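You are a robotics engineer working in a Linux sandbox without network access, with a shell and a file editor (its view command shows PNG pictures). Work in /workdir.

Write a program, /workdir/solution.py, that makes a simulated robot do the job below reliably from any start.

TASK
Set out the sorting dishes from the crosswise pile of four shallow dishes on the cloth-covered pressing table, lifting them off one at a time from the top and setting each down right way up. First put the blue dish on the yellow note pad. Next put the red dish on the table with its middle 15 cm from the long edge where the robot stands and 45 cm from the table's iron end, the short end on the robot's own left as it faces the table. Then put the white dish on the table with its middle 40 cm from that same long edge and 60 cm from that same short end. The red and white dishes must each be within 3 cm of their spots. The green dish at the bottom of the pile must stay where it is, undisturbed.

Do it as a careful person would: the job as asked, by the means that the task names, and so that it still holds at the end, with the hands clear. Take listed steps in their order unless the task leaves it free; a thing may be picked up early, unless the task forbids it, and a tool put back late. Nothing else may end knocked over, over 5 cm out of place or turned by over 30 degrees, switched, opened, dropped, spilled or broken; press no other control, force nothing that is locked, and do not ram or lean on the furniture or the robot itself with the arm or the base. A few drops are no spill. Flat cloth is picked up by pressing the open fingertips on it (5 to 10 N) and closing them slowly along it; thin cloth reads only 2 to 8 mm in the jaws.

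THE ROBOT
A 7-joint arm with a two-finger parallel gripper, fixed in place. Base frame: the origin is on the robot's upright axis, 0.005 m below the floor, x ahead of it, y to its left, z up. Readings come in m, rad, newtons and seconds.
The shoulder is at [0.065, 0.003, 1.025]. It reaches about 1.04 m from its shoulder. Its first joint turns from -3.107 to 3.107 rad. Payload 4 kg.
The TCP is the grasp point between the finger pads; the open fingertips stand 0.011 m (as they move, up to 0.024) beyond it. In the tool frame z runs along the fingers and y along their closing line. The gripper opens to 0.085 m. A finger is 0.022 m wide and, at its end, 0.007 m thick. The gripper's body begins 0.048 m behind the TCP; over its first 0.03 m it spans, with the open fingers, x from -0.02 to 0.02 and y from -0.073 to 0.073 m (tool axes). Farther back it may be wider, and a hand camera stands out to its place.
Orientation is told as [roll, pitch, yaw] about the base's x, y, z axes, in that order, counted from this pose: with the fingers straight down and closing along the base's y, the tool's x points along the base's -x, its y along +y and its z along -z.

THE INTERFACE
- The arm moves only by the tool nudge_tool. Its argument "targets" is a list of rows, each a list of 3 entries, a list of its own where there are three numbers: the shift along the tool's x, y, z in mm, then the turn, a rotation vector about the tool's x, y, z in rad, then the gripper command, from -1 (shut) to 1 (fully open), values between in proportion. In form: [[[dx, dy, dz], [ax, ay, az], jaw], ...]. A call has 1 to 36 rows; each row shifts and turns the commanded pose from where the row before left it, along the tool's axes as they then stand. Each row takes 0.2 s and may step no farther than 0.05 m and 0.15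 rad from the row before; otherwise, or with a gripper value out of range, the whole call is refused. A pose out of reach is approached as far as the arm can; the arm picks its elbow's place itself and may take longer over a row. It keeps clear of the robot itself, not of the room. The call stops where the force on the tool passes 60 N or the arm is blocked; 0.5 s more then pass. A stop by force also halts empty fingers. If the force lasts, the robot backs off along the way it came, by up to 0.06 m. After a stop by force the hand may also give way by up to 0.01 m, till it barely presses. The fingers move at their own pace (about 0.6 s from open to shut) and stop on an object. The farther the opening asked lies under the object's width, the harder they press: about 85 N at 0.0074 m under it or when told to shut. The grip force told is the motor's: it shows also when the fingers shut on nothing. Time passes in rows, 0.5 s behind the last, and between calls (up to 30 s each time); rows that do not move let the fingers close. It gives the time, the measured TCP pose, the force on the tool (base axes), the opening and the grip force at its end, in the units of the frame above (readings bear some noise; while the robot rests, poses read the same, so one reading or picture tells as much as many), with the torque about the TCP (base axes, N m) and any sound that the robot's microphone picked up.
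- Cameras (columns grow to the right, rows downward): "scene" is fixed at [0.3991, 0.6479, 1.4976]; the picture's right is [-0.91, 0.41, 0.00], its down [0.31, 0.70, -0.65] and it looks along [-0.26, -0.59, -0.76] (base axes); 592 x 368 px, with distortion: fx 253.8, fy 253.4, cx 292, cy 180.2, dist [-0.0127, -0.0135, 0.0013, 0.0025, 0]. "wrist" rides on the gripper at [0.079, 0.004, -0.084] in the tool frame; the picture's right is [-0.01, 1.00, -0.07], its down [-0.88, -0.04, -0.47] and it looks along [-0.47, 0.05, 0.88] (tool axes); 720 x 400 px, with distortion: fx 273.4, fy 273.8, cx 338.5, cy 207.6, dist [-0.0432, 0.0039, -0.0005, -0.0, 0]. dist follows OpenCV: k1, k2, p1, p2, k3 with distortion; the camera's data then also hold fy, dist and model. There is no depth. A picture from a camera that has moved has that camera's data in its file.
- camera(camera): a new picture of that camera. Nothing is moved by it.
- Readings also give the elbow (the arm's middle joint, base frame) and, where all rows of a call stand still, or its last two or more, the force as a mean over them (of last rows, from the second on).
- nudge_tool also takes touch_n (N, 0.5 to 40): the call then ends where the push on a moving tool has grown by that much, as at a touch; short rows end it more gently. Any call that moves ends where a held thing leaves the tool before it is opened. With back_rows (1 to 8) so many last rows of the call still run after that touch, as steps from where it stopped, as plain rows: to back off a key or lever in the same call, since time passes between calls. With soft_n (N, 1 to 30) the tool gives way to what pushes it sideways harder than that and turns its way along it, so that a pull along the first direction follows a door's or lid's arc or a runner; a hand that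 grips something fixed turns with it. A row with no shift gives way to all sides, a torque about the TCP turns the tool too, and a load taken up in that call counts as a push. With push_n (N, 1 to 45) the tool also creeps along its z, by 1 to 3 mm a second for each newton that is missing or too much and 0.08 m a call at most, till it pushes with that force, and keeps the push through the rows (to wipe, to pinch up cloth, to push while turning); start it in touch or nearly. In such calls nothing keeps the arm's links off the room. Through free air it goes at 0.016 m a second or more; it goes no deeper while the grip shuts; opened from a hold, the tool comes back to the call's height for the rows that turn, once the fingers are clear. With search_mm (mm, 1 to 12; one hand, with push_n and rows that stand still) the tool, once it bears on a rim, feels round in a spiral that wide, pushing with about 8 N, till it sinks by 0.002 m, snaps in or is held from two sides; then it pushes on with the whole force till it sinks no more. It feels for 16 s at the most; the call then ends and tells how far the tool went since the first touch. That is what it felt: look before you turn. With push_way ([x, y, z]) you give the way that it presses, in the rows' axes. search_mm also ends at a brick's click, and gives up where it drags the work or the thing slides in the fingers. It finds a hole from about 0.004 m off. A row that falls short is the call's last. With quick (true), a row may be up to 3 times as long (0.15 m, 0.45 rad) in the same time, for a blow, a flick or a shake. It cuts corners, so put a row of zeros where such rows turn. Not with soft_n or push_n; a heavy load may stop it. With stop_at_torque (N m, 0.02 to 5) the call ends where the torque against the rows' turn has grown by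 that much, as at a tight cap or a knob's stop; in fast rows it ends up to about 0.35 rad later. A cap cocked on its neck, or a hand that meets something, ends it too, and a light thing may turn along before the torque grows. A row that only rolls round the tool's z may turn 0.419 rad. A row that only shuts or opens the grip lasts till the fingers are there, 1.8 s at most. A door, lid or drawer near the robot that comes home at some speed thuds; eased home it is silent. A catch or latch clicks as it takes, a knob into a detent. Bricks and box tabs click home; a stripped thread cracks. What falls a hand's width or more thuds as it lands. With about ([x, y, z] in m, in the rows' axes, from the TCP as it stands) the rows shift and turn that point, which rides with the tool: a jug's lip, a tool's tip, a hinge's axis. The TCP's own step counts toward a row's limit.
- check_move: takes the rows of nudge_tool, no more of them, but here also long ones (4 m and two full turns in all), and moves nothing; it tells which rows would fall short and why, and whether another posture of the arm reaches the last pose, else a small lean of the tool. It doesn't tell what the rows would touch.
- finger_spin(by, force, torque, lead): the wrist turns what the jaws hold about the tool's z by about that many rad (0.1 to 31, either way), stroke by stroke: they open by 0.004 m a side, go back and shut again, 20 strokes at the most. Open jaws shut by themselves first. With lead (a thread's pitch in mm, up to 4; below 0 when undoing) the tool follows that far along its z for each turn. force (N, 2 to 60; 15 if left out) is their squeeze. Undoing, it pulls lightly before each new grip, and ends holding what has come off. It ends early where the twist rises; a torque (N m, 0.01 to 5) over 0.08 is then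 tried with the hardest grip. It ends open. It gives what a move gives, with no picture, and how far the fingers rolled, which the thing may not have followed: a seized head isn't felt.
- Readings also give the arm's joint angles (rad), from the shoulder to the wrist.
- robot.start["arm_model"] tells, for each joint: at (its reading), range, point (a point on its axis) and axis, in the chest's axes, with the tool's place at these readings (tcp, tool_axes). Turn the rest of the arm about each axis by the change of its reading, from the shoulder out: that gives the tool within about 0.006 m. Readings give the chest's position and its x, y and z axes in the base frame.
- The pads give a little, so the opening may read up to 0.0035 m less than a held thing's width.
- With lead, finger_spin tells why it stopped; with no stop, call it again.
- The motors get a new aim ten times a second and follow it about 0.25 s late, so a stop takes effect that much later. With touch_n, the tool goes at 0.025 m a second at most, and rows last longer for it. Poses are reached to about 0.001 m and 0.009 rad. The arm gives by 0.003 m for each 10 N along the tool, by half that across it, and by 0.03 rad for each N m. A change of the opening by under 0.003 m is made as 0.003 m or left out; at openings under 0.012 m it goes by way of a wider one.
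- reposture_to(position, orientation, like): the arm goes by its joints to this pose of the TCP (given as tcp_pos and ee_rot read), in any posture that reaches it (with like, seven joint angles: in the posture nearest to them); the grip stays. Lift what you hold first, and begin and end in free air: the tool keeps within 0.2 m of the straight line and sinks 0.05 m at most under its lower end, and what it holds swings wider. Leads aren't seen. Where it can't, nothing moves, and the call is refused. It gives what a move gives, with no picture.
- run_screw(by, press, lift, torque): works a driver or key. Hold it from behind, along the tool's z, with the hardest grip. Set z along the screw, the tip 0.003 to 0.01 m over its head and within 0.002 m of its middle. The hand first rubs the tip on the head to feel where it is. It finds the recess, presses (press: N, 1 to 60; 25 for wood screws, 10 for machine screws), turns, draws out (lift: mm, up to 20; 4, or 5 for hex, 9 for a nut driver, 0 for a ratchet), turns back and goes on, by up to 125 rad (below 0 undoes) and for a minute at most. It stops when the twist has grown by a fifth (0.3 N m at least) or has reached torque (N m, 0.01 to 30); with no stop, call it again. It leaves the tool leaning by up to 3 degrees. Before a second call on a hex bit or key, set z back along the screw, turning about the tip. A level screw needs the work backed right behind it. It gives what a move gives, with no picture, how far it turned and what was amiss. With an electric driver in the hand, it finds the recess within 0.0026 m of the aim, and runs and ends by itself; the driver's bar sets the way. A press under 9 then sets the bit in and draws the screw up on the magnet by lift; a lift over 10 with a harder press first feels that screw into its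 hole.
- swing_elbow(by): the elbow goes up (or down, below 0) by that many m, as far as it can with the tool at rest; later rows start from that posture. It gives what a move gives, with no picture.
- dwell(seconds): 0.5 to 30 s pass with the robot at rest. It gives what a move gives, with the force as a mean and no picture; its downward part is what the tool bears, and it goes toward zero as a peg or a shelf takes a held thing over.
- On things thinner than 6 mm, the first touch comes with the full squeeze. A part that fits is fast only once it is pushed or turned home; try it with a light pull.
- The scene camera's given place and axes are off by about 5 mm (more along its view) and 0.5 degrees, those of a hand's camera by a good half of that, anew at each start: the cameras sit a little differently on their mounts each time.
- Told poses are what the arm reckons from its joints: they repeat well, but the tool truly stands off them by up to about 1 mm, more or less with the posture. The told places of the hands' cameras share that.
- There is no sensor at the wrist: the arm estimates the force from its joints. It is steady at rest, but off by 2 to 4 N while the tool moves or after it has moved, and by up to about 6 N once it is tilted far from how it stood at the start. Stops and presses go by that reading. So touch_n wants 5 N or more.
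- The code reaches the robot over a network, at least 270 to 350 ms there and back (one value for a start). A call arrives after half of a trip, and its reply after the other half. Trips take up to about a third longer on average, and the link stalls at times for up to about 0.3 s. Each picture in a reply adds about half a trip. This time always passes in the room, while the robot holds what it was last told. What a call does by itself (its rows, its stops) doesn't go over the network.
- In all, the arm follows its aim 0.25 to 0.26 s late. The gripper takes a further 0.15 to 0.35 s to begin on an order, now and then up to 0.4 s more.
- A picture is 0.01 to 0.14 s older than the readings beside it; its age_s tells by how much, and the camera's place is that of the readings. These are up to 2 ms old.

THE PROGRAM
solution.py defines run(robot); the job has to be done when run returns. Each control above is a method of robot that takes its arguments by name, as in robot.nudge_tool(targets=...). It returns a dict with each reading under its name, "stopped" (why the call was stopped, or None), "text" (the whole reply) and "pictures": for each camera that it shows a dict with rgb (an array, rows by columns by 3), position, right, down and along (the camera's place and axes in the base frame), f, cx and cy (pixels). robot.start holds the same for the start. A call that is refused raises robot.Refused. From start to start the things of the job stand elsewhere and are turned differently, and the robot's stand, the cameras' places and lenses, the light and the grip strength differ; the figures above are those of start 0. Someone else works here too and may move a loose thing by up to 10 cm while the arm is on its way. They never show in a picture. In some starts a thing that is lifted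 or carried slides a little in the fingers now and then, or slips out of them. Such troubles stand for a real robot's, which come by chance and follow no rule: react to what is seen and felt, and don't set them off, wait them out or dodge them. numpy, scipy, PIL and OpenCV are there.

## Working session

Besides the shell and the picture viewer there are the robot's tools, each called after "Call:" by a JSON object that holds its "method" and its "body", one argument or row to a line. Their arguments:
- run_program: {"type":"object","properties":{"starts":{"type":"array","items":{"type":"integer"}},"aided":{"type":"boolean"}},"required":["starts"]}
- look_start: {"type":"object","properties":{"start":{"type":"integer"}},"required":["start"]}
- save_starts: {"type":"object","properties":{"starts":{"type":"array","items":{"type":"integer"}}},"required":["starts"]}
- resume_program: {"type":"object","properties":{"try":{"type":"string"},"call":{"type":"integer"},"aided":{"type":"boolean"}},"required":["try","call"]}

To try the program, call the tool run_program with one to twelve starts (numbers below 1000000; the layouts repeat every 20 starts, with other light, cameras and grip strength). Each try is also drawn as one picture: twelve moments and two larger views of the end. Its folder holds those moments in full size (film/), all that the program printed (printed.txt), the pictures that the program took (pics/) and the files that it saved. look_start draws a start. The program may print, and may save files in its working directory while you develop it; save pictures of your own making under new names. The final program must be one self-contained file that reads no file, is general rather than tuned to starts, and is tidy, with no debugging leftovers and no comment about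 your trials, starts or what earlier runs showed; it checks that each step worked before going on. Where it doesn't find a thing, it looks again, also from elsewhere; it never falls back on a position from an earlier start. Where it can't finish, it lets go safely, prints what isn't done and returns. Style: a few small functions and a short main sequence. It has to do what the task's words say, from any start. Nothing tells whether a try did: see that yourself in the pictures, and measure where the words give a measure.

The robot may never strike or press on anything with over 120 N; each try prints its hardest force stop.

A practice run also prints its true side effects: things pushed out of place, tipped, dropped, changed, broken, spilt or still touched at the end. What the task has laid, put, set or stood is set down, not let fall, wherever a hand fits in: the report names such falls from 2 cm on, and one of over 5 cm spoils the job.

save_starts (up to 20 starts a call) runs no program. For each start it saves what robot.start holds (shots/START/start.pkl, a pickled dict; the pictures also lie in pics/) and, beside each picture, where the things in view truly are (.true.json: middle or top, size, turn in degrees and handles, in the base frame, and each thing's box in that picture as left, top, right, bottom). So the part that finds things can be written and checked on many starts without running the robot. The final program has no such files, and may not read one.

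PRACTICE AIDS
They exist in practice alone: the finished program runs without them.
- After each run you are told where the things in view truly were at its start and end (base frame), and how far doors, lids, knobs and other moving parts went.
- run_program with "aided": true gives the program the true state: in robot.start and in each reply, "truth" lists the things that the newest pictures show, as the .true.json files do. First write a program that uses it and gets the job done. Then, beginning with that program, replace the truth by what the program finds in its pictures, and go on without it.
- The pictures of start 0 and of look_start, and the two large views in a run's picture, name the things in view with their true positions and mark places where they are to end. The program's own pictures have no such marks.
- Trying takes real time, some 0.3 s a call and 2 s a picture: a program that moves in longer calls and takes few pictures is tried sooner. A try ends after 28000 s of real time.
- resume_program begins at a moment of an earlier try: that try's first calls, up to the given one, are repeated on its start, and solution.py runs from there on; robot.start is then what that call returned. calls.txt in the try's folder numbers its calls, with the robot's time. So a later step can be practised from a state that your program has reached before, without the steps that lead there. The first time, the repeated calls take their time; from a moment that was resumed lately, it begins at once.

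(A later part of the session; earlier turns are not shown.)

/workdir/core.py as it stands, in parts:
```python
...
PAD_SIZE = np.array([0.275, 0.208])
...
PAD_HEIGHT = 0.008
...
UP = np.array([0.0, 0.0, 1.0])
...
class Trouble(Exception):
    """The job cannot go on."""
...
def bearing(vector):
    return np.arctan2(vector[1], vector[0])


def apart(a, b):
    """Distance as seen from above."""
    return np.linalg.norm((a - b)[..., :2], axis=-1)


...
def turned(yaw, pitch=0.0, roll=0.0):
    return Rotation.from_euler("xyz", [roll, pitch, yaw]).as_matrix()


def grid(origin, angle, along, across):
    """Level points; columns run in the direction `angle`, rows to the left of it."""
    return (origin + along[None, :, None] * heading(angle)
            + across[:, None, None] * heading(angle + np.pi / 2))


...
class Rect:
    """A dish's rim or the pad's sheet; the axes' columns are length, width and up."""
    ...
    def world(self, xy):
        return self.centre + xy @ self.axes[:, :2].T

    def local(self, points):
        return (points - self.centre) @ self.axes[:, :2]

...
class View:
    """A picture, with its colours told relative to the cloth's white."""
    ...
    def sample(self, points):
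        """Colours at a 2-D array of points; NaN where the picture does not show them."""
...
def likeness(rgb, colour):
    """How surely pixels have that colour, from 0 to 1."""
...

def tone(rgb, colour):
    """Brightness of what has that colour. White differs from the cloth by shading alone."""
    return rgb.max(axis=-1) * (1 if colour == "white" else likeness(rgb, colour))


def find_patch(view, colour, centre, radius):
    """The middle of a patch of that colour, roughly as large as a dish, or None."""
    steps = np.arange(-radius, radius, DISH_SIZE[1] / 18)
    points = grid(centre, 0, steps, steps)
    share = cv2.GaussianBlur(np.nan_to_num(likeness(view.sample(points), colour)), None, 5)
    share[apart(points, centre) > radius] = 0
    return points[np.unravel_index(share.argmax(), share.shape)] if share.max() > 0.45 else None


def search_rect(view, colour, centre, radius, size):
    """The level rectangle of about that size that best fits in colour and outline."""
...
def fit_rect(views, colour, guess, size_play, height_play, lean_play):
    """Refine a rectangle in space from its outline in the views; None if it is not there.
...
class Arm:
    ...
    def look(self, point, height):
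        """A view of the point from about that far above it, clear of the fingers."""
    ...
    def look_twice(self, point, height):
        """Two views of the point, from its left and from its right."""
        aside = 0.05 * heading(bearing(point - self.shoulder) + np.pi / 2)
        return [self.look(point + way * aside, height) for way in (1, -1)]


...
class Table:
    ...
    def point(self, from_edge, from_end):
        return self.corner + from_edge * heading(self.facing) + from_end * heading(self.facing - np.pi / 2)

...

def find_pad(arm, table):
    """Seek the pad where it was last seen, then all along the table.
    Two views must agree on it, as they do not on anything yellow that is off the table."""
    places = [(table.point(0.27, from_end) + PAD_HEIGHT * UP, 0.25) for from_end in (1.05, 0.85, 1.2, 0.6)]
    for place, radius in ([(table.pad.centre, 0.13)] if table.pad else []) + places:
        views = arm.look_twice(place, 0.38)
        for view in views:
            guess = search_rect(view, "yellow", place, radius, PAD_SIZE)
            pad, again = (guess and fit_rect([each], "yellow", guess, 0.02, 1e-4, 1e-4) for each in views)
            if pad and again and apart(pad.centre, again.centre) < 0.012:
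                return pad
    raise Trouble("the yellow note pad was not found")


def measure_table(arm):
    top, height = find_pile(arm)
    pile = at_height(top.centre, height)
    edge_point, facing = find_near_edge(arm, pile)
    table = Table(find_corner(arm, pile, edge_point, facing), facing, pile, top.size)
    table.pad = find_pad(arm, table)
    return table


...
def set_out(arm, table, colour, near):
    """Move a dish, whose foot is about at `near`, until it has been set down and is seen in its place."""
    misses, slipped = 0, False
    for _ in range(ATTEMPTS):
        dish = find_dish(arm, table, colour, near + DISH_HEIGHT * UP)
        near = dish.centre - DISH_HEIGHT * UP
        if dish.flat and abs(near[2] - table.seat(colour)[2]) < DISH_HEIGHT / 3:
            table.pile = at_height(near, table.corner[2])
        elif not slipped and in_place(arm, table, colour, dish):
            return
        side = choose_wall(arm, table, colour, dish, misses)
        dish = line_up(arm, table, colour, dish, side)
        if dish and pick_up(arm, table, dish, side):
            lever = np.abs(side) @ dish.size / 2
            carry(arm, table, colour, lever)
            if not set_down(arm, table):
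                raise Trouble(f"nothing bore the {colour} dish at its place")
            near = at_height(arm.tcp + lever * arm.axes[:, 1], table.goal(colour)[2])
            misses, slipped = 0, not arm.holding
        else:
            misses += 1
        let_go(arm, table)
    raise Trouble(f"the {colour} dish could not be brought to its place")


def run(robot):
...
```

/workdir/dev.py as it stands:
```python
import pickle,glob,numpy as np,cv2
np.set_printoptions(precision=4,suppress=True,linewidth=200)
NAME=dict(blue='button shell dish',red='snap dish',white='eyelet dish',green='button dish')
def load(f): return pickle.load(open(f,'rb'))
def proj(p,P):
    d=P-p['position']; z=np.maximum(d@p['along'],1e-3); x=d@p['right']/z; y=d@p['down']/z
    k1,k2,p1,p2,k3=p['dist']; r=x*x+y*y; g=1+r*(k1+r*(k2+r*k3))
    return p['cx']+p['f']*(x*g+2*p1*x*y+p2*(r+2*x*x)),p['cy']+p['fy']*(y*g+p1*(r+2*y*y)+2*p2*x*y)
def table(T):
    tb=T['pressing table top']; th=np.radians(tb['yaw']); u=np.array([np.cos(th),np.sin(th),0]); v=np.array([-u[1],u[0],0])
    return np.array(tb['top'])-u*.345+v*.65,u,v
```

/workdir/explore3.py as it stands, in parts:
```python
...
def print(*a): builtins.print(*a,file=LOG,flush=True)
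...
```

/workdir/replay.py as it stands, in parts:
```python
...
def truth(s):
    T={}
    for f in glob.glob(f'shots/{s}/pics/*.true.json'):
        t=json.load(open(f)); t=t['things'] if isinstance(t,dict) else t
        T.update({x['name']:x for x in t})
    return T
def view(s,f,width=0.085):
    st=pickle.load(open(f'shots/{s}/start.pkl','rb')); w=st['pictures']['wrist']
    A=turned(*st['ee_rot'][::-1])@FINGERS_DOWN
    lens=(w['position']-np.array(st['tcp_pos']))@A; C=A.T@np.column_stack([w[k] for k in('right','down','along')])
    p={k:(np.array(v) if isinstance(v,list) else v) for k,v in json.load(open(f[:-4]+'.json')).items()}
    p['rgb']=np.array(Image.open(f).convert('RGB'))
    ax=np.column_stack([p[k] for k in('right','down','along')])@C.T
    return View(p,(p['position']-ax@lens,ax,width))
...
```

```bash
cd /workdir && for n in 026 028 032 048 050 053 055 114 116 119 121; do echo -n "$n "; cut -c1-160 runs/023_start114/pics/${n}_wrist.json; echo; done; sed -n 28,36p runs/023_start114/calls.txt; cat suffix.py; ls runs/023_start114/film
```

```text
026 {"position": [0.3578, 0.3133, 1.24], "right": [0.7461, -0.6651, 0.03], "down": [-0.6327, -0.6942, 0.3432], "along": [-0.2075, -0.2751, -0.9388], "f": 245.2, "cx

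028 {"position": [0.4267, 0.229, 1.2398], "right": [0.5573, -0.8299, 0.0265], "down": [-0.7843, -0.5157, 0.3449], "along": [-0.2726, -0.213, -0.9383], "f": 245.2, "

032 {"position": [0.2837, 0.2749, 1.1324], "right": [0.6575, 0.7531, 0.0244], "down": [0.6802, -0.6073, 0.4105], "along": [0.3239, -0.2533, -0.9115], "f": 245.2, "c

048 {"position": [0.7143, 0.0465, 1.2057], "right": [0.1034, -0.9941, 0.0329], "down": [-0.9345, -0.0858, 0.3454], "along": [-0.3405, -0.0665, -0.9379], "f": 245.2,

050 {"position": [0.7131, -0.0603, 1.2061], "right": [-0.062, -0.9977, 0.0293], "down": [-0.9365, 0.0683, 0.3439], "along": [-0.3451, -0.0061, -0.9385], "f": 245.2,

053 {"position": [0.6784, 0.0427, 1.3318], "right": [0.0929, -0.9951, 0.0339], "down": [-0.9764, -0.0844, 0.1989], "along": [-0.1951, -0.0515, -0.9794], "f": 245.2,

055 {"position": [0.6779, -0.0573, 1.3314], "right": [-0.0637, -0.9975, 0.0324], "down": [-0.9774, 0.0689, 0.1999], "along": [-0.2016, -0.0189, -0.9793], "f": 245.2

114 {"position": [0.6604, 0.0468, 1.2066], "right": [0.1098, -0.9937, 0.0254], "down": [-0.9342, -0.0944, 0.3439], "along": [-0.3393, -0.0614, -0.9387], "f": 245.2,

116 {"position": [0.6594, -0.0595, 1.2062], "right": [-0.0676, -0.9974, 0.0266], "down": [-0.9357, 0.0726, 0.3453], "along": [-0.3464, -0.0015, -0.9381], "f": 245.2

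119 {"position": [0.6439, 0.0447, 1.3322], "right": [0.1053, -0.994, 0.0316], "down": [-0.964, -0.0943, 0.2485], "along": [-0.244, -0.0566, -0.9682], "f": 245.2, "c

121 {"position": [0.6422, -0.0585, 1.3319], "right": [-0.0727, -0.9968, 0.0334], "down": [-0.9652, 0.0788, 0.2496], "along": [-0.2513, -0.0141, -0.9677], "f": 245.2

28 59.0 s nudge_tool
29 60.7 s nudge_tool
30 62.1 s nudge_tool
31 67.2 s nudge_tool
32 72.9 s nudge_tool
33 74.3 s nudge_tool
34 75.8 s nudge_tool
35 77.5 s nudge_tool
36 85.8 s reposture_to


# ---- development logging
import pickle, builtins
np.set_printoptions(precision=4, suppress=True, linewidth=220)
_LOG = open('log.txt', 'w'); _n = [0]; _notes = []; _T = {}; _T0 = {}
def _log(*a): builtins.print(*a, file=_LOG, flush=True)
def _short(r):
    if isinstance(r, Rect): return f'Rect {r.centre} yaw {np.degrees(bearing(r.axes[:,0])):.1f} tilt {np.degrees(np.arccos(min(1,r.axes[2,2]))):.1f} {r.size}'
    if isinstance(r, tuple): return ' ; '.join(_short(x) for x in r)
    if isinstance(r, Table): return f'Table {r.corner} {np.degrees(r.facing):.2f} red {r.goal("red")} white {r.goal("white")}'
    return str(r)[:100]
def _wrapf(name):
    f = globals()[name]
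    def g(*a, **k):
        r = f(*a, **k); c = [x for x in a if isinstance(x, str)]; _log('##', name, c, _short(r))
        if (r is None or r is False) and name in ('see_dish', 'see_pad', 'find_edge', 'pick_up', 'line_up', 'in_place'): _notes.append(name + ''.join(c))
        return r
    globals()[name] = g
for _x in 'find_patch search_rect fit_rect find_height find_edge see_dish find_pad measure_table line_up pick_up carry in_place choose_wall'.split(): _wrapf(_x)
_view = Arm.view
def _v(self):
    v = _view(self); _n[0] += 1
    pickle.dump(dict(pic=v.picture, hand=v.hand, T=dict(_T)), open(f'v{_n[0]:02d}.pkl', 'wb'))
    _log('view', _n[0], [(t['name'][:8], t['centre'], t['yaw'], t['tilt']) for t in _T.values() if 'dish' in t['name'] or 'pad' in t['name']]); return v
Arm.view = _v
class _R:
    def __init__(s, r): s._r = r; s.start = r.start; s.Refused = r.Refused
    def __getattr__(s, name):
        def g(**k):
            try: r = getattr(s._r, name)(**k)
            except s.Refused as e: _log(name, 'REFUSED', e, k); _notes.append('refused'); raise
            _truth(r)
            if name != 'camera':
                _log(name[:6], len(k.get('targets', [])), 't', r['t'], r['tcp_pos'], r['ee_rot'], 'w', r['width'], 'q', r['joint angles'], r['stopped'])
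                if r['stopped'] and 'as was asked' not in r['stopped']: _notes.append(r['stopped'][:90])
            return r
        return g
def _truth(r):
    T = r.get('truth') or []
    for t in (T['things'] if isinstance(T, dict) else T): _T[t['name']] = t; _T0.setdefault(t['name'], t)
_run = run
def run(robot):
    _truth(robot.start); _run(_R(robot)); print(_n, _notes.count('refused'), [x[:45] for x in _notes if x != 'refused'])
    if _T:
        tb = _T['pressing table top']; u = heading(np.radians(tb['yaw'])); u = u * np.sign(u[0]); v = np.array([-u[1], u[0], 0]); o = np.array(tb['top']) - .345 * u + .65 * v
        c = lambda n, T=_T: np.array(T[n]['centre']); R = lambda n: Rect(c(n), turned(np.radians(_T[n]['yaw'])), np.array(_T[n]['size'][:2]))
        print('red', np.round(1000 * (np.array([u, -v]) @ (c('snap dish') - o) - [.15, .45])), 'white', np.round(1000 * (np.array([u, -v]) @ (c('eyelet dish') - o) - [.4, .6])),
              'blue', round(1000 * R('button shell dish').overhang(R('yellow note pad'))), 'green', round(1000 * apart(c('button dish'), c('button dish', _T0)), 1), 'pad', round(1000 * apart(c('yellow note pad'), c('yellow note pad', _T0))))
00_0s.png
01_15s.png
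02_34s.png
03_49s.png
04_67s.png
05_91s.png
06_104s.png
07_129s.png
08_146s.png
09_165s.png
10_201s.png
11_216s.png
```

```bash
cd /workdir && cat > replay2.py <<'EOF'
from replay import *
s=114
T=truth(s); p=T['yellow note pad']; o,u,v=table(T)
P=Rect(np.array(p['centre']),turned(np.radians(p['yaw'])),np.array(p['size'][:2]))
views=[view(s,f'runs/023_start114/pics/{n}_wrist.png') for n in('021','023')]
rng=np.random.default_rng(0)
for k in range(20):
    place=o+.27*u-1.05*v+PAD_HEIGHT*UP+rng.normal(0,[.005,.005,.003])
    g=search_rect(views[0],'yellow',place,.25,PAD_SIZE)
    fits=[g and fit_rect([e],'yellow',g,.02,1e-4,1e-4) for e in views]
    print('   ',[None if r is None else (np.round(1000*P.local(r.centre)).tolist(),np.round(1000*r.size).tolist(),round(np.degrees(bearing(r.axes[:,0])))) for r in [g]+fits])
EOF
python replay2.py
```

```text
    [([9.0, -1.0], [275.0, 208.0], 0), ([2.0, 2.0], [276.0, 221.0], 1), ([11.0, 2.0], [294.0, 221.0], 1)]
    [([-4.0, -3.0], [275.0, 208.0], 4), ([1.0, 2.0], [275.0, 222.0], 1), ([11.0, 3.0], [295.0, 222.0], 1)]
    [([-41.0, 6.0], [275.0, 208.0], 4), ([-43.0, 4.0], [251.0, 224.0], 2), ([-48.0, 4.0], [242.0, 224.0], 2)]
    [([-36.0, 5.0], [275.0, 208.0], 4), ([-43.0, 3.0], [249.0, 223.0], 1), ([-43.0, 4.0], [250.0, 223.0], 1)]
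    [([-40.0, 6.0], [275.0, 208.0], 4), ([-43.0, 5.0], [252.0, 225.0], 2), ([-43.0, 4.0], [253.0, 225.0], 1)]
    [([-39.0, 4.0], [275.0, 208.0], 4), ([-43.0, 4.0], [250.0, 223.0], 2), ([-38.0, 4.0], [261.0, 224.0], 1)]
    [([-36.0, 1.0], [275.0, 208.0], 4), ([-43.0, 4.0], [250.0, 223.0], 2), ([-38.0, 4.0], [260.0, 223.0], 1)]
    [([-2.0, -2.0], [275.0, 208.0], 4), ([1.0, 2.0], [275.0, 222.0], 1), ([11.0, 3.0], [294.0, 222.0], 1)]
    [([-39.0, 6.0], [275.0, 208.0], 4), ([-43.0, 5.0], [251.0, 224.0], 2), ([-43.0, 4.0], [252.0, 225.0], 1)]
    [([-38.0, 4.0], [275.0, 208.0], 4), ([-43.0, 3.0], [249.0, 222.0], 1), ([-43.0, 3.0], [249.0, 223.0], 1)]
    [([-37.0, 3.0], [275.0, 208.0], 4), ([-43.0, 4.0], [250.0, 223.0], 1), ([-38.0, 4.0], [260.0, 224.0], 1)]
    [([-37.0, 1.0], [275.0, 208.0], 4), ([-43.0, 3.0], [248.0, 222.0], 2), ([-52.0, 3.0], [229.0, 223.0], 1)]
    [([9.0, -1.0], [275.0, 208.0], 0), ([2.0, 2.0], [276.0, 221.0], 1), ([11.0, 2.0], [293.0, 221.0], 2)]
    [([-2.0, -3.0], [275.0, 208.0], 4), ([2.0, 1.0], [275.0, 220.0], 1), ([11.0, 2.0], [292.0, 220.0], 2)]
    [([-37.0, 3.0], [275.0, 208.0], 4), ([-43.0, 3.0], [248.0, 222.0], 2), ([-38.0, 3.0], [260.0, 222.0], 1)]
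    [([-3.0, -4.0], [275.0, 208.0], 4), ([6.0, 0.0], [281.0, 219.0], 1), ([11.0, 2.0], [291.0, 219.0], 1)]
    [([-3.0, 1.0], [275.0, 208.0], 0), ([10.0, 2.0], [292.0, 221.0], 1), ([11.0, 3.0], [295.0, 222.0], 2)]
    [([15.0, -4.0], [275.0, 208.0], 176), ([10.0, 2.0], [292.0, 221.0], -179), ([11.0, 2.0], [293.0, 221.0], -179)]
    [([-36.0, 4.0], [275.0, 208.0], 4), ([-38.0, 3.0], [258.0, 222.0], 2), ([-43.0, 3.0], [249.0, 222.0], 1)]
    [([-37.0, 4.0], [275.0, 208.0], 4), ([-43.0, 4.0], [250.0, 224.0], 1), ([-48.0, 4.0], [241.0, 224.0], 2)]
```

```bash
cd /workdir && cat > replay3.py <<'EOF'
from replay import *
s=114
T=truth(s); p=T['yellow note pad']; o,u,v=table(T)
views=[view(s,f'runs/023_start114/pics/{n}_wrist.png') for n in('021','023')]
st=np.arange(-.3,.3,.0015); rows=[]
for w in views:
    rgb=w.sample(grid(np.array(p['centre'])+.004*UP,0,st,st))
    t=np.nan_to_num(tone(rgb,'yellow'),nan=.3); l=np.nan_to_num(likeness(rgb,'yellow'),nan=.3)
    rows.append(np.hstack([np.nan_to_num(rgb)*.8,np.dstack([t]*3)*.8,np.dstack([l]*3)]))
Image.fromarray(np.uint8(np.clip(np.vstack(rows),0,1)*255)).save('tmp/padtone.png')
EOF
python replay3.py; ls runs | sed 's/_start.*//' | uniq -c; ls runs/020_start62 | head -50
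```

```text
      1 002
      1 003
      3 004
      9 005
      4 006
      6 007
     12 008
      1 009
      1 010
      1 011
      1 012
      1 013
      1 014
      1 015
      1 016
      1 017
     12 018
      2 019
      4 020
      2 021
     10 022
     10 023
calls.txt
film
film.png
log.txt
pics
printed.txt
solution.py
v01.pkl
v02.pkl
v03.pkl
v04.pkl
v05.pkl
v06.pkl
v07.pkl
v08.pkl
v09.pkl
v10.pkl
v11.pkl
v12.pkl
v13.pkl
v14.pkl
v15.pkl
v16.pkl
v17.pkl
v18.pkl
v19.pkl
v20.pkl
v21.pkl
v22.pkl
v23.pkl
v24.pkl
v25.pkl
v26.pkl
v27.pkl
v28.pkl
v29.pkl
v30.pkl
v31.pkl
v32.pkl
v33.pkl
v34.pkl
v35.pkl
v36.pkl
v37.pkl
v38.pkl
v39.pkl
```

View /workdir/tmp/padtone.png

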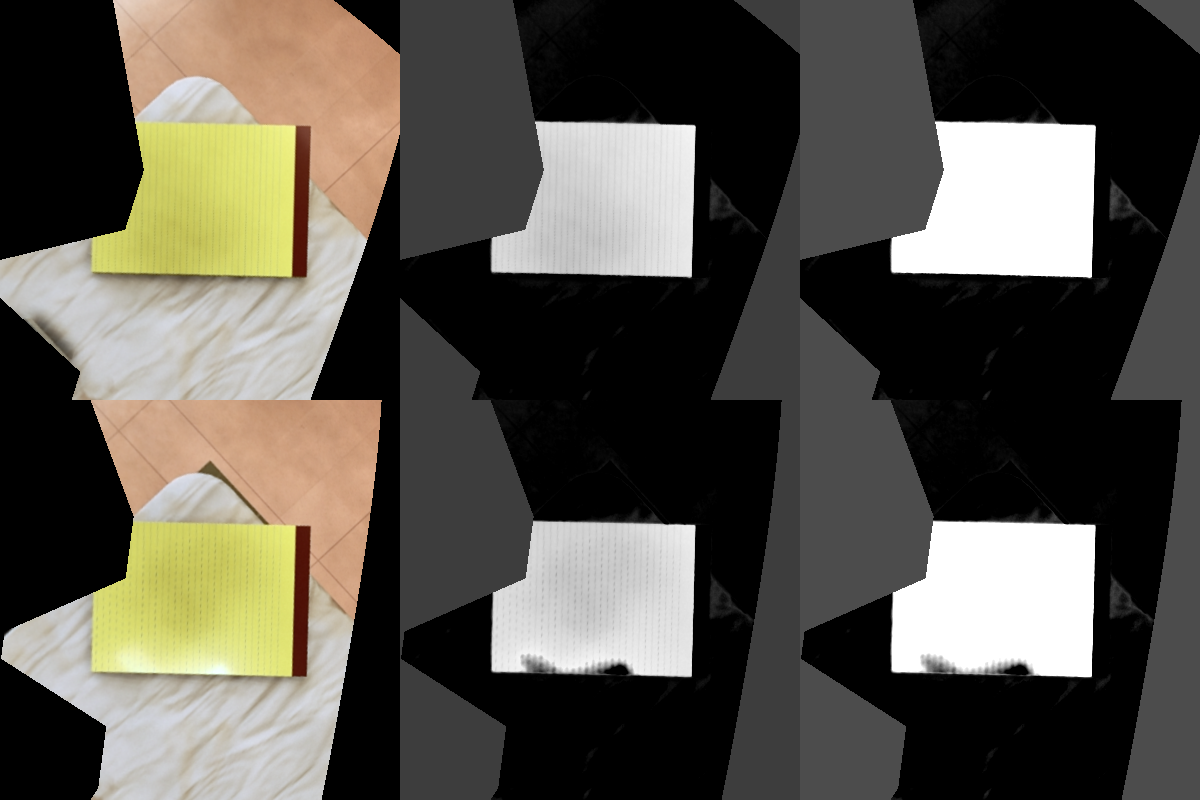

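```bash
cd /workdir && nproc && cat > replay4.py <<'EOF'
import os; os.environ['OMP_NUM_THREADS']='1'; os.environ['OPENBLAS_NUM_THREADS']='1'
from replay import *
import core,re,multiprocessing as mp
cv2.setNumThreads(1)
old=core.tone
VAR={'old':old,'sq':lambda rgb,c: likeness(rgb,c)**2 if c=='yellow' else old(rgb,c),'cube':lambda rgb,c: likeness(rgb,c)**3 if c=='yellow' else old(rgb,c)}
def job(d):
    s=int(d.split('start')[1]); T=truth(s if os.path.isdir(f'shots/{s}') else s%20); p=T['yellow note pad']; o,u,v=table(T)
    if glob.glob(d+'/v*.pkl'):
        raw=[pickle.load(open(f,'rb')) for f in sorted(glob.glob(d+'/v*.pkl'))]
        if 'hand' not in raw[0]: return []
        vs=[View(r['pic'],r['hand']) for r in raw]
    elif os.path.isdir(f'shots/{s}'): vs=[view(s,f) for f in sorted(glob.glob(d+'/pics/*wrist.png'))[1:]]
    else: return []
    P=Rect(np.array(p['centre']),turned(np.radians(p['yaw'])),np.array(p['size'][:2]))
    first=o+.27*u-1.05*v+PAD_HEIGHT*UP
    ok=[abs(w.eye[2]-first[2]-.38)<.007+.004 and min(apart(w.eye,first),apart(w.eye,P.centre))<.2 for w in vs]
    pairs=[];i=6
    while i<len(vs)-1:
        if ok[i] and ok[i+1]: pairs.append(i); i+=2
        else: i+=1
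    out=[]
    for n,i in enumerate(pairs[:2]):
        views=vs[i:i+2]
        for name,f in VAR.items():
            core.tone=f; rng=np.random.default_rng(s)
            for k in range(2):
                place,rad=(first,.25) if n==0 else (P.world(np.array([.012,0]))+.004*UP,.13)
                place=place+rng.normal(0,[.005,.005,.002]); res=None
                for w in views:
                    g=search_rect(w,'yellow',place,rad,PAD_SIZE)
                    a,b=[g and fit_rect([e],'yellow',g,.02,1e-4,1e-4) for e in views]
                    if a and b and apart(a.centre,b.centre)<.012: res=a;break
                out.append((name,d,n,np.nan if res is None else 1000*np.linalg.norm(P.local(res.centre)-[.012,0])))
    return out
if __name__=='__main__':
    ds=[d for d in sorted(glob.glob('runs/*')) if d[5:8] in('007','008','018','022','023')]
    R=[r for o in mp.Pool().map(job,ds,1) for r in o]
    for name in VAR:
        e=np.array([r[3] for r in R if r[0]==name]); print(name,len(e),'none',np.isnan(e).sum(),'median',np.nanmedian(e).round(1),'max',np.nanmax(e).round(1),[(r[1][5:],r[2],np.round(r[3])) for r in R if r[0]==name and not r[3]<12])
EOF
time python replay4.py
```

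```text
2
old 110 none 0 median 3.4 max 55.4 [('023_start114', 0, np.float64(55.0)), ('023_start114', 0, np.float64(55.0))]
sq 110 none 2 median 3.4 max 10.9 [('022_start104', 1, np.float64(nan)), ('023_start111', 0, np.float64(nan))]
cube 110 none 1 median 3.6 max 11.1 [('023_start111', 0, np.float64(nan))]
real	1m18.726s
user	2m28.582s
sys	0m2.802s
```

```bash
cd /workdir && sed -i "s/^VAR=.*/VAR={'old':old,'lin':lambda rgb,c: likeness(rgb,c) if c=='yellow' else old(rgb,c),'sq':lambda rgb,c: likeness(rgb,c)**2 if c=='yellow' else old(rgb,c)}/; s/if d\[5:8\] in('007','008','018','022','023')/if d[5:8]>='005'/; s/pairs\[:2\]/pairs[:3]/" replay4.py && time python replay4.py
```

```text
old 198 none 2 median 3.2 max 55.4 [('020_start62', 1, np.float64(nan)), ('020_start62', 1, np.float64(nan)), ('023_start114', 0, np.float64(55.0)), ('023_start114', 0, np.float64(55.0))]
lin 198 none 3 median 3.4 max 43.3 [('020_start62', 1, np.float64(nan)), ('020_start62', 1, np.float64(nan)), ('023_start111', 0, np.float64(nan)), ('023_start114', 0, np.float64(43.0)), ('023_start114', 0, np.float64(42.0))]
sq 198 none 4 median 3.4 max 10.9 [('020_start62', 1, np.float64(nan)), ('020_start62', 1, np.float64(nan)), ('022_start104', 1, np.float64(nan)), ('023_start111', 0, np.float64(nan))]
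real	1m59.176s
user	3m46.637s
sys	0m3.663s
```

```bash
cd /workdir && cat > replay5.py <<'EOF'
from replay import *
import core
old=core.tone
core.tone=lambda rgb,c: likeness(rgb,c)**2 if c=='yellow' else old(rgb,c)
rows=[]
for d,n in (('runs/022_start104',1),('runs/023_start111',0),('runs/020_start62',1)):
    s=int(d.split('start')[1]); T=truth(s if s>=100 else s%20); p=T['yellow note pad']; o,u,v=table(T)
    if glob.glob(d+'/v*.pkl'): vs=[View(r['pic'],r['hand']) for r in [pickle.load(open(f,'rb')) for f in sorted(glob.glob(d+'/v*.pkl'))]]
    else: vs=[view(s,f) for f in sorted(glob.glob(d+'/pics/*wrist.png'))[1:]]
    P=Rect(np.array(p['centre']),turned(np.radians(p['yaw'])),np.array(p['size'][:2]))
    first=o+.27*u-1.05*v+PAD_HEIGHT*UP
    ok=[abs(w.eye[2]-first[2]-.38)<.011 and min(apart(w.eye,first),apart(w.eye,P.centre))<.2 for w in vs]
    pairs=[];i=6
    while i<len(vs)-1:
        if ok[i] and ok[i+1]: pairs.append(i); i+=2
        else: i+=1
    views=vs[pairs[n]:pairs[n]+2]; rng=np.random.default_rng(s); print(d,pairs)
    for k in range(2):
        place,rad=(first,.25) if n==0 else (P.world(np.array([.012,0]))+.004*UP,.13)
        place=place+rng.normal(0,[.005,.005,.002])
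        for w in views:
            g=search_rect(w,'yellow',place,rad,PAD_SIZE)
            fits=[g and fit_rect([e],'yellow',g,.02,1e-4,1e-4) for e in views]
            print('   ',[None if r is None else (np.round(1000*P.local(r.centre)).tolist(),np.round(1000*r.size).tolist(),round(np.degrees(bearing(r.axes[:,0])))) for r in [g]+fits])
    st=np.arange(-.25,.25,.0017); row=[]
    for w in views:
        rgb=w.sample(grid(P.centre+.004*UP,0,st,st)); row+=[np.nan_to_num(rgb)*.8,np.dstack([np.nan_to_num(core.tone(rgb,'yellow'),nan=.3)]*3)]
    rows.append(np.hstack(row))
Image.fromarray(np.uint8(np.clip(np.vstack(rows),0,1)*255)).save('tmp/padtone.png')
EOF
python replay5.py
```

```text
runs/022_start104 [7, 17, 34]
    [([18.0, 1.0], [275.0, 208.0], 148), ([29.0, 1.0], [275.0, 224.0], 149), ([17.0, 3.0], [298.0, 225.0], 149)]
    [([18.0, 5.0], [275.0, 208.0], 148), ([30.0, 2.0], [275.0, 224.0], 149), ([17.0, 3.0], [298.0, 225.0], 149)]
    [([17.0, 1.0], [275.0, 208.0], 152), ([18.0, 1.0], [297.0, 223.0], 149), ([17.0, 3.0], [297.0, 224.0], 149)]
    [([17.0, 1.0], [275.0, 208.0], 152), ([18.0, 1.0], [297.0, 223.0], 149), ([17.0, 3.0], [297.0, 224.0], 149)]
runs/023_start111 [7, 14, 28]
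    [([3.0, 1.0], [275.0, 208.0], 172), ([11.0, -1.0], [253.0, 192.0], 171), ([1.0, 1.0], [275.0, 192.0], 171)]
    [([11.0, 3.0], [275.0, 208.0], 168), ([11.0, -1.0], [253.0, 192.0], 171), ([1.0, 0.0], [274.0, 193.0], 171)]
    [([5.0, 3.0], [275.0, 208.0], 168), ([12.0, -2.0], [250.0, 190.0], 171), ([-0.0, 1.0], [275.0, 190.0], 171)]
    [([14.0, 5.0], [275.0, 208.0], 172), ([12.0, -2.0], [250.0, 190.0], 171), ([0.0, 0.0], [274.0, 189.0], 171)]
runs/020_start62 [7, 14, 16, 21, 35]
    [([15.0, 2.0], [275.0, 208.0], 116), None, ([15.0, 1.0], [263.0, 199.0], 118)]
    [([15.0, 2.0], [275.0, 208.0], 116), None, ([15.0, 1.0], [263.0, 199.0], 118)]
    [([17.0, -1.0], [275.0, 208.0], 120), None, ([15.0, 1.0], [263.0, 198.0], 118)]
    [([16.0, 3.0], [275.0, 208.0], 116), None, ([15.0, 1.0], [263.0, 198.0], 118)]
```

View /workdir/tmp/padtone.png

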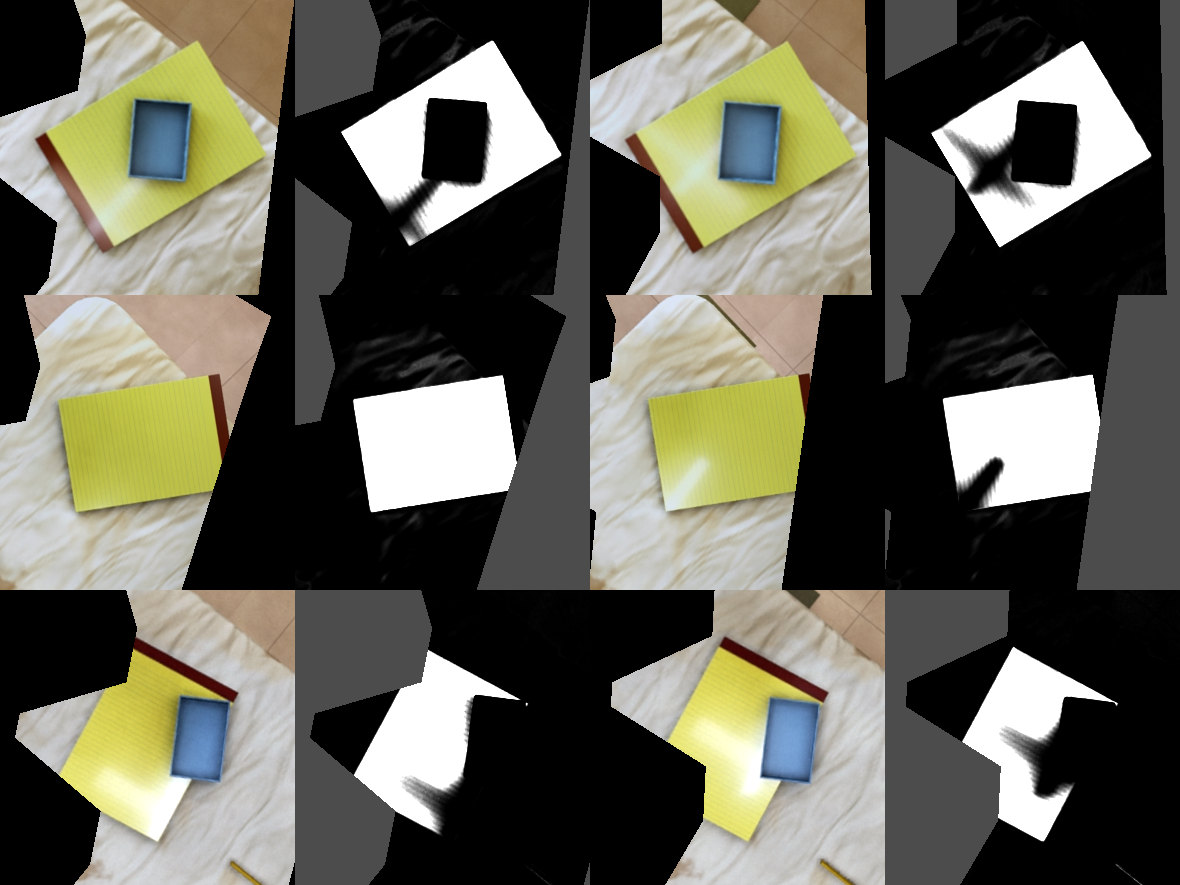

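```bash
cd /workdir && cp core.py core_v8.py && python - <<'EOF'
s=open('core.py').read()
old=s[s.index('def tone('):s.index('def find_patch(')]
new='''def tone(rgb, colour):
    """The image in which a thing's outline shows. A dish's rim is brighter than its walls, and
    white differs from the cloth by that alone. The ruled pad is told by its colour alone."""
    if colour == "yellow":
        return likeness(rgb, colour) ** 2
    return rgb.max(axis=-1) * (1 if colour == "white" else likeness(rgb, colour))


'''
s=s.replace(old,new)
old=s[s.index('def find_pad('):s.index('def measure_table(')]
new='''def see_pad(arm, near):
    """Measure the pad's sheet from above; None if it is not about there.
    Two views must agree on it, as they do not on anything yellow that is off the table."""
    views = arm.look_twice(near, 0.38)
    for view in views:
        guess = search_rect(view, "yellow", near, 0.13, PAD_SIZE)
        pad, again = (guess and fit_rect([each], "yellow", guess, 0.02, 1e-4, 1e-4) for each in views)
        if pad and again and apart(pad.centre, again.centre) < 0.018:
            return pad
    return None


def find_pad(arm, table):
    """Seek the pad where it was last seen, then all along the table."""
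    pad = table.pad and see_pad(arm, table.pad.centre)
    for from_edge, from_end in ((0.27, 1.05), (0.27, 0.85), (0.35, 1.15), (0.2, 1.15), (0.27, 0.6)):
        if pad is None:
            place = table.point(from_edge, from_end) + PAD_HEIGHT * UP
            guess = search_rect(arm.look(place, 0.38), "yellow", place, 0.25, PAD_SIZE)
            pad = guess and see_pad(arm, guess.centre)
    if pad is None:
        raise Trouble("the yellow note pad was not found")
    return pad


'''
s=s.replace(old,new)
old='''            misses, slipped = 0, not arm.holding
        else:
            misses += 1
'''
new='''            misses, slipped = 0, not arm.holding
            if slipped:
                print(f"The {colour} dish left the fingers on the way and is fetched again.")
        else:
            misses += 1
            print(f"The {colour} dish was not lifted and is measured again.")
'''
assert old in s
s=s.replace(old,new)
open('core.py','w').write(s)
EOF
python -c "import core" && awk 'length>112' core.py; cat padshift.py; cat drop.py
```

```text
_mt = measure_table
def measure_table(arm):
    table = _mt(arm); rng = np.random.default_rng(int(abs(arm.robot.start['pictures']['wrist']['f']) * 10))
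    while True:
        c = table.pad.centre + 0.1 * heading(rng.uniform(0, 7)); d = c - table.corner
        if d @ heading(table.facing) > 0.1 and d @ heading(table.facing - np.pi / 2) < 1.2 and apart(c, table.pile) > 0.2 and abs(table.pad.local(c)[1]) > 0.08 and apart(c, arm.shoulder) < 0.69: break
    table.pad.centre = c; return table
_sd2 = see_dish
def see_dish(*a):
    r = _sd2(*a)
    if r and not r.flat: _notes.append('tilt %.0f' % np.degrees(np.arccos(r.axes[2, 2])))
    return r

_carry = carry; _dropped = set()
def carry(arm, table, colour, lever):
    if colour in _dropped: return _carry(arm, table, colour, lever)
    _dropped.add(colour)
    rng = np.random.default_rng(int(abs(arm.robot.start['pictures']['wrist']['f']) * 10) + len(_dropped))
    d = rng.uniform(0.04, 0.125); way = heading(bearing(table.goal(colour) - table.pile))
    arm.glide(arm.aim[0] + d * way, turned(-0.2 * (colour == 'blue')) @ arm.aim[1])
    arm.grip(0.02); arm.glide(arm.aim[0] + 0.05 * UP); arm.grip(0)
    _notes.append(f'DROP {colour} {d:.3f}')
_sd = see_dish
def see_dish(*a):
    r = _sd(*a)
    if r and not r.flat: _notes.append('tilt %.0f' % np.degrees(np.arccos(r.axes[2, 2])))
    return r
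```

```bash
cd /workdir && cat core.py suffix.py > solution.py && python -c "import ast;ast.parse(open('solution.py').read())"
```

```text
(no output)
```

Call:
{"method": "run_program", "body": {
  "starts": [114,47,33,54,3],
  "aided": true
}}

```text
start 114: the program ran to its end; ended at 263 s after 129 calls; force stops 0; side effects: none; picture: runs/025_start114/film.png
truly, at the start (base frame, m): button shell dish middle [0.362, 0.25, 0.995], turned 137.0 degrees; yellow note pad middle [0.635, -0.003, 0.951], turned -178.0 degrees; snap dish middle [0.362, 0.25, 0.981], turned 47.0 degrees; pressing table top top [0.393, 0.46, 0.947], turned 47.0 degrees; eyelet dish middle [0.362, 0.25, 0.967], turned 137.0 degrees; button dish middle [0.362, 0.25, 0.954], turned 47.0 degrees
truly, at the end (base frame, m): button shell dish middle [0.624, -0.007, 0.962], turned 138.0 degrees; yellow note pad middle [0.635, -0.003, 0.951], turned -178.0 degrees; snap dish middle [0.115, 0.448, 0.954], turned -7.0 degrees; pressing table top top [0.393, 0.46, 0.947], turned 47.0 degrees; eyelet dish middle [0.396, 0.527, 0.954], turned 137.0 degrees; pearl button middle [0.32, 0.234, 0.952], turned 47.0 degrees; pearl button middle [0.347, 0.264, 0.952], turned 47.0 degrees; pearl button middle [0.374, 0.293, 0.952], turned 47.0 degrees; button dish middle [0.362, 0.25, 0.954], turned 47.0 degrees; pearl button middle [0.35, 0.207, 0.952], turned 47.0 degrees; pearl button middle [0.377, 0.237, 0.952], turned 47.0 degrees; pearl button middle [0.404, 0.266, 0.952], turned 47.0 degrees
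truly, parts that move: table iron steam key slides from 0 (shut) to 4 (open) mm: -0 at the start, -0 to -0 on the way, -0 at the end
The red dish left the fingers on the way and is fetched again.
The blue, red and white dishes are in their places.
[36] 6 ['stopped in row 14: the held thing left the to']
red [-3.  5.] white [-4.  7.] blue -33 green 0.0 pad 0

start 47: the program ran to its end; ended at 214 s after 101 calls; force stops 0; side effects: none; picture: runs/025_start47/film.png
truly, at the start (base frame, m): button shell dish middle [0.464, 0.224, 0.986], turned 131.0 degrees; yellow note pad middle [0.702, -0.08, 0.94], turned -64.0 degrees; snap dish middle [0.464, 0.224, 0.971], turned 41.0 degrees; pressing table top top [0.517, 0.43, 0.936], turned 41.0 degrees; eyelet dish middle [0.464, 0.224, 0.957], turned 131.0 degrees; pearl button middle [0.421, 0.213, 0.941], turned 41.0 degrees; button dish middle [0.464, 0.224, 0.943], turned 41.0 degrees
truly, at the end (base frame, m): button shell dish middle [0.708, -0.091, 0.951], turned 82.0 degrees; yellow note pad middle [0.702, -0.08, 0.94], turned -64.0 degrees; snap dish middle [0.237, 0.446, 0.943], turned 41.0 degrees; pressing table top top [0.517, 0.43, 0.936], turned 41.0 degrees; eyelet dish middle [0.525, 0.497, 0.943], turned 137.0 degrees; pearl button middle [0.421, 0.213, 0.941], turned 41.0 degrees; pearl button middle [0.451, 0.239, 0.941], turned 41.0 degrees; pearl button middle [0.481, 0.266, 0.941], turned 41.0 degrees; button dish middle [0.465, 0.224, 0.943], turned 41.0 degrees; pearl button middle [0.448, 0.183, 0.941], turned 41.0 degrees; pearl button middle [0.478, 0.209, 0.941], turned 41.0 degrees; pearl button middle [0.508, 0.236, 0.941], turned 41.0 degrees
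The blue, red and white dishes are in their places.
[33] 0 []
red [-6.  4.] white [-5.  5.] blue -37 green 1.0 pad 0

start 33: the program ran to its end; ended at 218 s after 102 calls; force stops 0; side effects: none; picture: runs/025_start33/film.png
truly, at the start (base frame, m): button shell dish middle [0.372, 0.292, 0.984], turned 137.0 degrees; yellow note pad middle [0.523, 0.091, 0.942], turned -3.0 degrees; snap dish middle [0.372, 0.292, 0.971], turned 47.0 degrees; pressing table top top [0.404, 0.502, 0.938], turned 47.0 degrees; eyelet dish middle [0.372, 0.292, 0.958], turned 137.0 degrees; pearl button middle [0.36, 0.249, 0.943], turned 47.0 degrees; button dish middle [0.372, 0.292, 0.945], turned 47.0 degrees
truly, at the end (base frame, m): button shell dish middle [0.537, 0.088, 0.952], turned 136.0 degrees; yellow note pad middle [0.523, 0.091, 0.942], turned -3.0 degrees; snap dish middle [0.119, 0.491, 0.945], turned 46.0 degrees; pressing table top top [0.404, 0.502, 0.938], turned 47.0 degrees; eyelet dish middle [0.405, 0.572, 0.945], turned 149.0 degrees; pearl button middle [0.331, 0.277, 0.943], turned 47.0 degrees; pearl button middle [0.358, 0.306, 0.943], turned 47.0 degrees; pearl button middle [0.385, 0.335, 0.943], turned 47.0 degrees; button dish middle [0.372, 0.292, 0.945], turned 47.0 degrees; pearl button middle [0.36, 0.249, 0.943], turned 47.0 degrees; pearl button middle [0.387, 0.279, 0.943], turned 47.0 degrees; pearl button middle [0.414, 0.308, 0.943], turned 47.0 degrees
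truly, parts that move: table iron steam key slides from 0 (shut) to 4 (open) mm: -0 at the start, -0 to -0 on the way, -0 at the end
The blue, red and white dishes are in their places.
[33] 0 []
red [-7. -1.] white [-3.  3.] blue -21 green 0.0 pad 0

start 54: the program ran to its end; ended at 268 s after 131 calls; force stops 0; side effects: none; picture: runs/025_start54/film.png
truly, at the start (base frame, m): button shell dish middle [0.362, 0.25, 0.995], turned 137.0 degrees; yellow note pad middle [0.635, -0.003, 0.951], turned -178.0 degrees; snap dish middle [0.362, 0.25, 0.981], turned 47.0 degrees; pressing table top top [0.393, 0.46, 0.947], turned 47.0 degrees; eyelet dish middle [0.362, 0.25, 0.967], turned 137.0 degrees; button dish middle [0.362, 0.25, 0.954], turned 47.0 degrees
truly, at the end (base frame, m): button shell dish middle [0.631, -0.014, 0.962], turned 137.0 degrees; yellow note pad middle [0.635, -0.003, 0.951], turned -178.0 degrees; snap dish middle [0.12, 0.45, 0.954], turned -7.0 degrees; pressing table top top [0.393, 0.46, 0.947], turned 47.0 degrees; eyelet dish middle [0.396, 0.529, 0.954], turned 138.0 degrees; pearl button middle [0.347, 0.264, 0.952], turned 47.0 degrees; pearl button middle [0.32, 0.234, 0.952], turned 47.0 degrees; pearl button middle [0.375, 0.293, 0.952], turned 47.0 degrees; button dish middle [0.362, 0.25, 0.954], turned 47.0 degrees; pearl button middle [0.377, 0.236, 0.952], turned 47.0 degrees; pearl button middle [0.35, 0.207, 0.952], turned 47.0 degrees; pearl button middle [0.404, 0.266, 0.952], turned 47.0 degrees; table iron steam key middle [0.229, 0.798, 1.104], slid to -0.0 (shut 0.0, open 0.004)
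truly, parts that move: table iron steam key slides from 0 (shut) to 4 (open) mm: -0 at the start, -0 to -0 on the way, -0 at the end
The red dish left the fingers on the way and is fetched again.
The blue, red and white dishes are in their places.
[36] 9 []
red [2. 7.] white [-2.  5.] blue -26 green 0.0 pad 0

start 3: the program ran to its end; ended at 211 s after 104 calls; force stops 0; side effects: none; picture: runs/025_start3/film.png
truly, at the start (base frame, m): button shell dish middle [0.363, 0.293, 0.993], turned 141.0 degrees; yellow note pad middle [0.699, 0.225, 0.95], turned 112.0 degrees; snap dish middle [0.363, 0.293, 0.98], turned 51.0 degrees; pressing table top top [0.381, 0.505, 0.946], turned 51.0 degrees; eyelet dish middle [0.363, 0.293, 0.966], turned 141.0 degrees; button dish middle [0.363, 0.293, 0.953], turned 51.0 degrees
truly, at the end (base frame, m): button shell dish middle [0.701, 0.234, 0.96], turned 110.0 degrees; yellow note pad middle [0.699, 0.225, 0.95], turned 112.0 degrees; snap dish middle [0.099, 0.481, 0.953], turned 51.0 degrees; pressing table top top [0.381, 0.505, 0.946], turned 51.0 degrees; eyelet dish middle [0.381, 0.579, 0.953], turned 151.0 degrees; pearl button middle [0.323, 0.275, 0.951], turned 51.0 degrees; pearl button middle [0.348, 0.306, 0.951], turned 51.0 degrees; pearl button middle [0.373, 0.337, 0.951], turned 51.0 degrees; button dish middle [0.363, 0.293, 0.953], turned 51.0 degrees; pearl button middle [0.354, 0.25, 0.951], turned 51.0 degrees; pearl button middle [0.379, 0.281, 0.951], turned 51.0 degrees; pearl button middle [0.404, 0.312, 0.951], turned 51.0 degrees
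truly, parts that move: table iron steam key slides from 0 (shut) to 4 (open) mm: -0 at the start, -0 to -0 on the way, -0 at the end
The blue, red and white dishes are in their places.
[33] 3 []
red [-1. -4.] white [3. 3.] blue -48 green 0.0 pad 0
```

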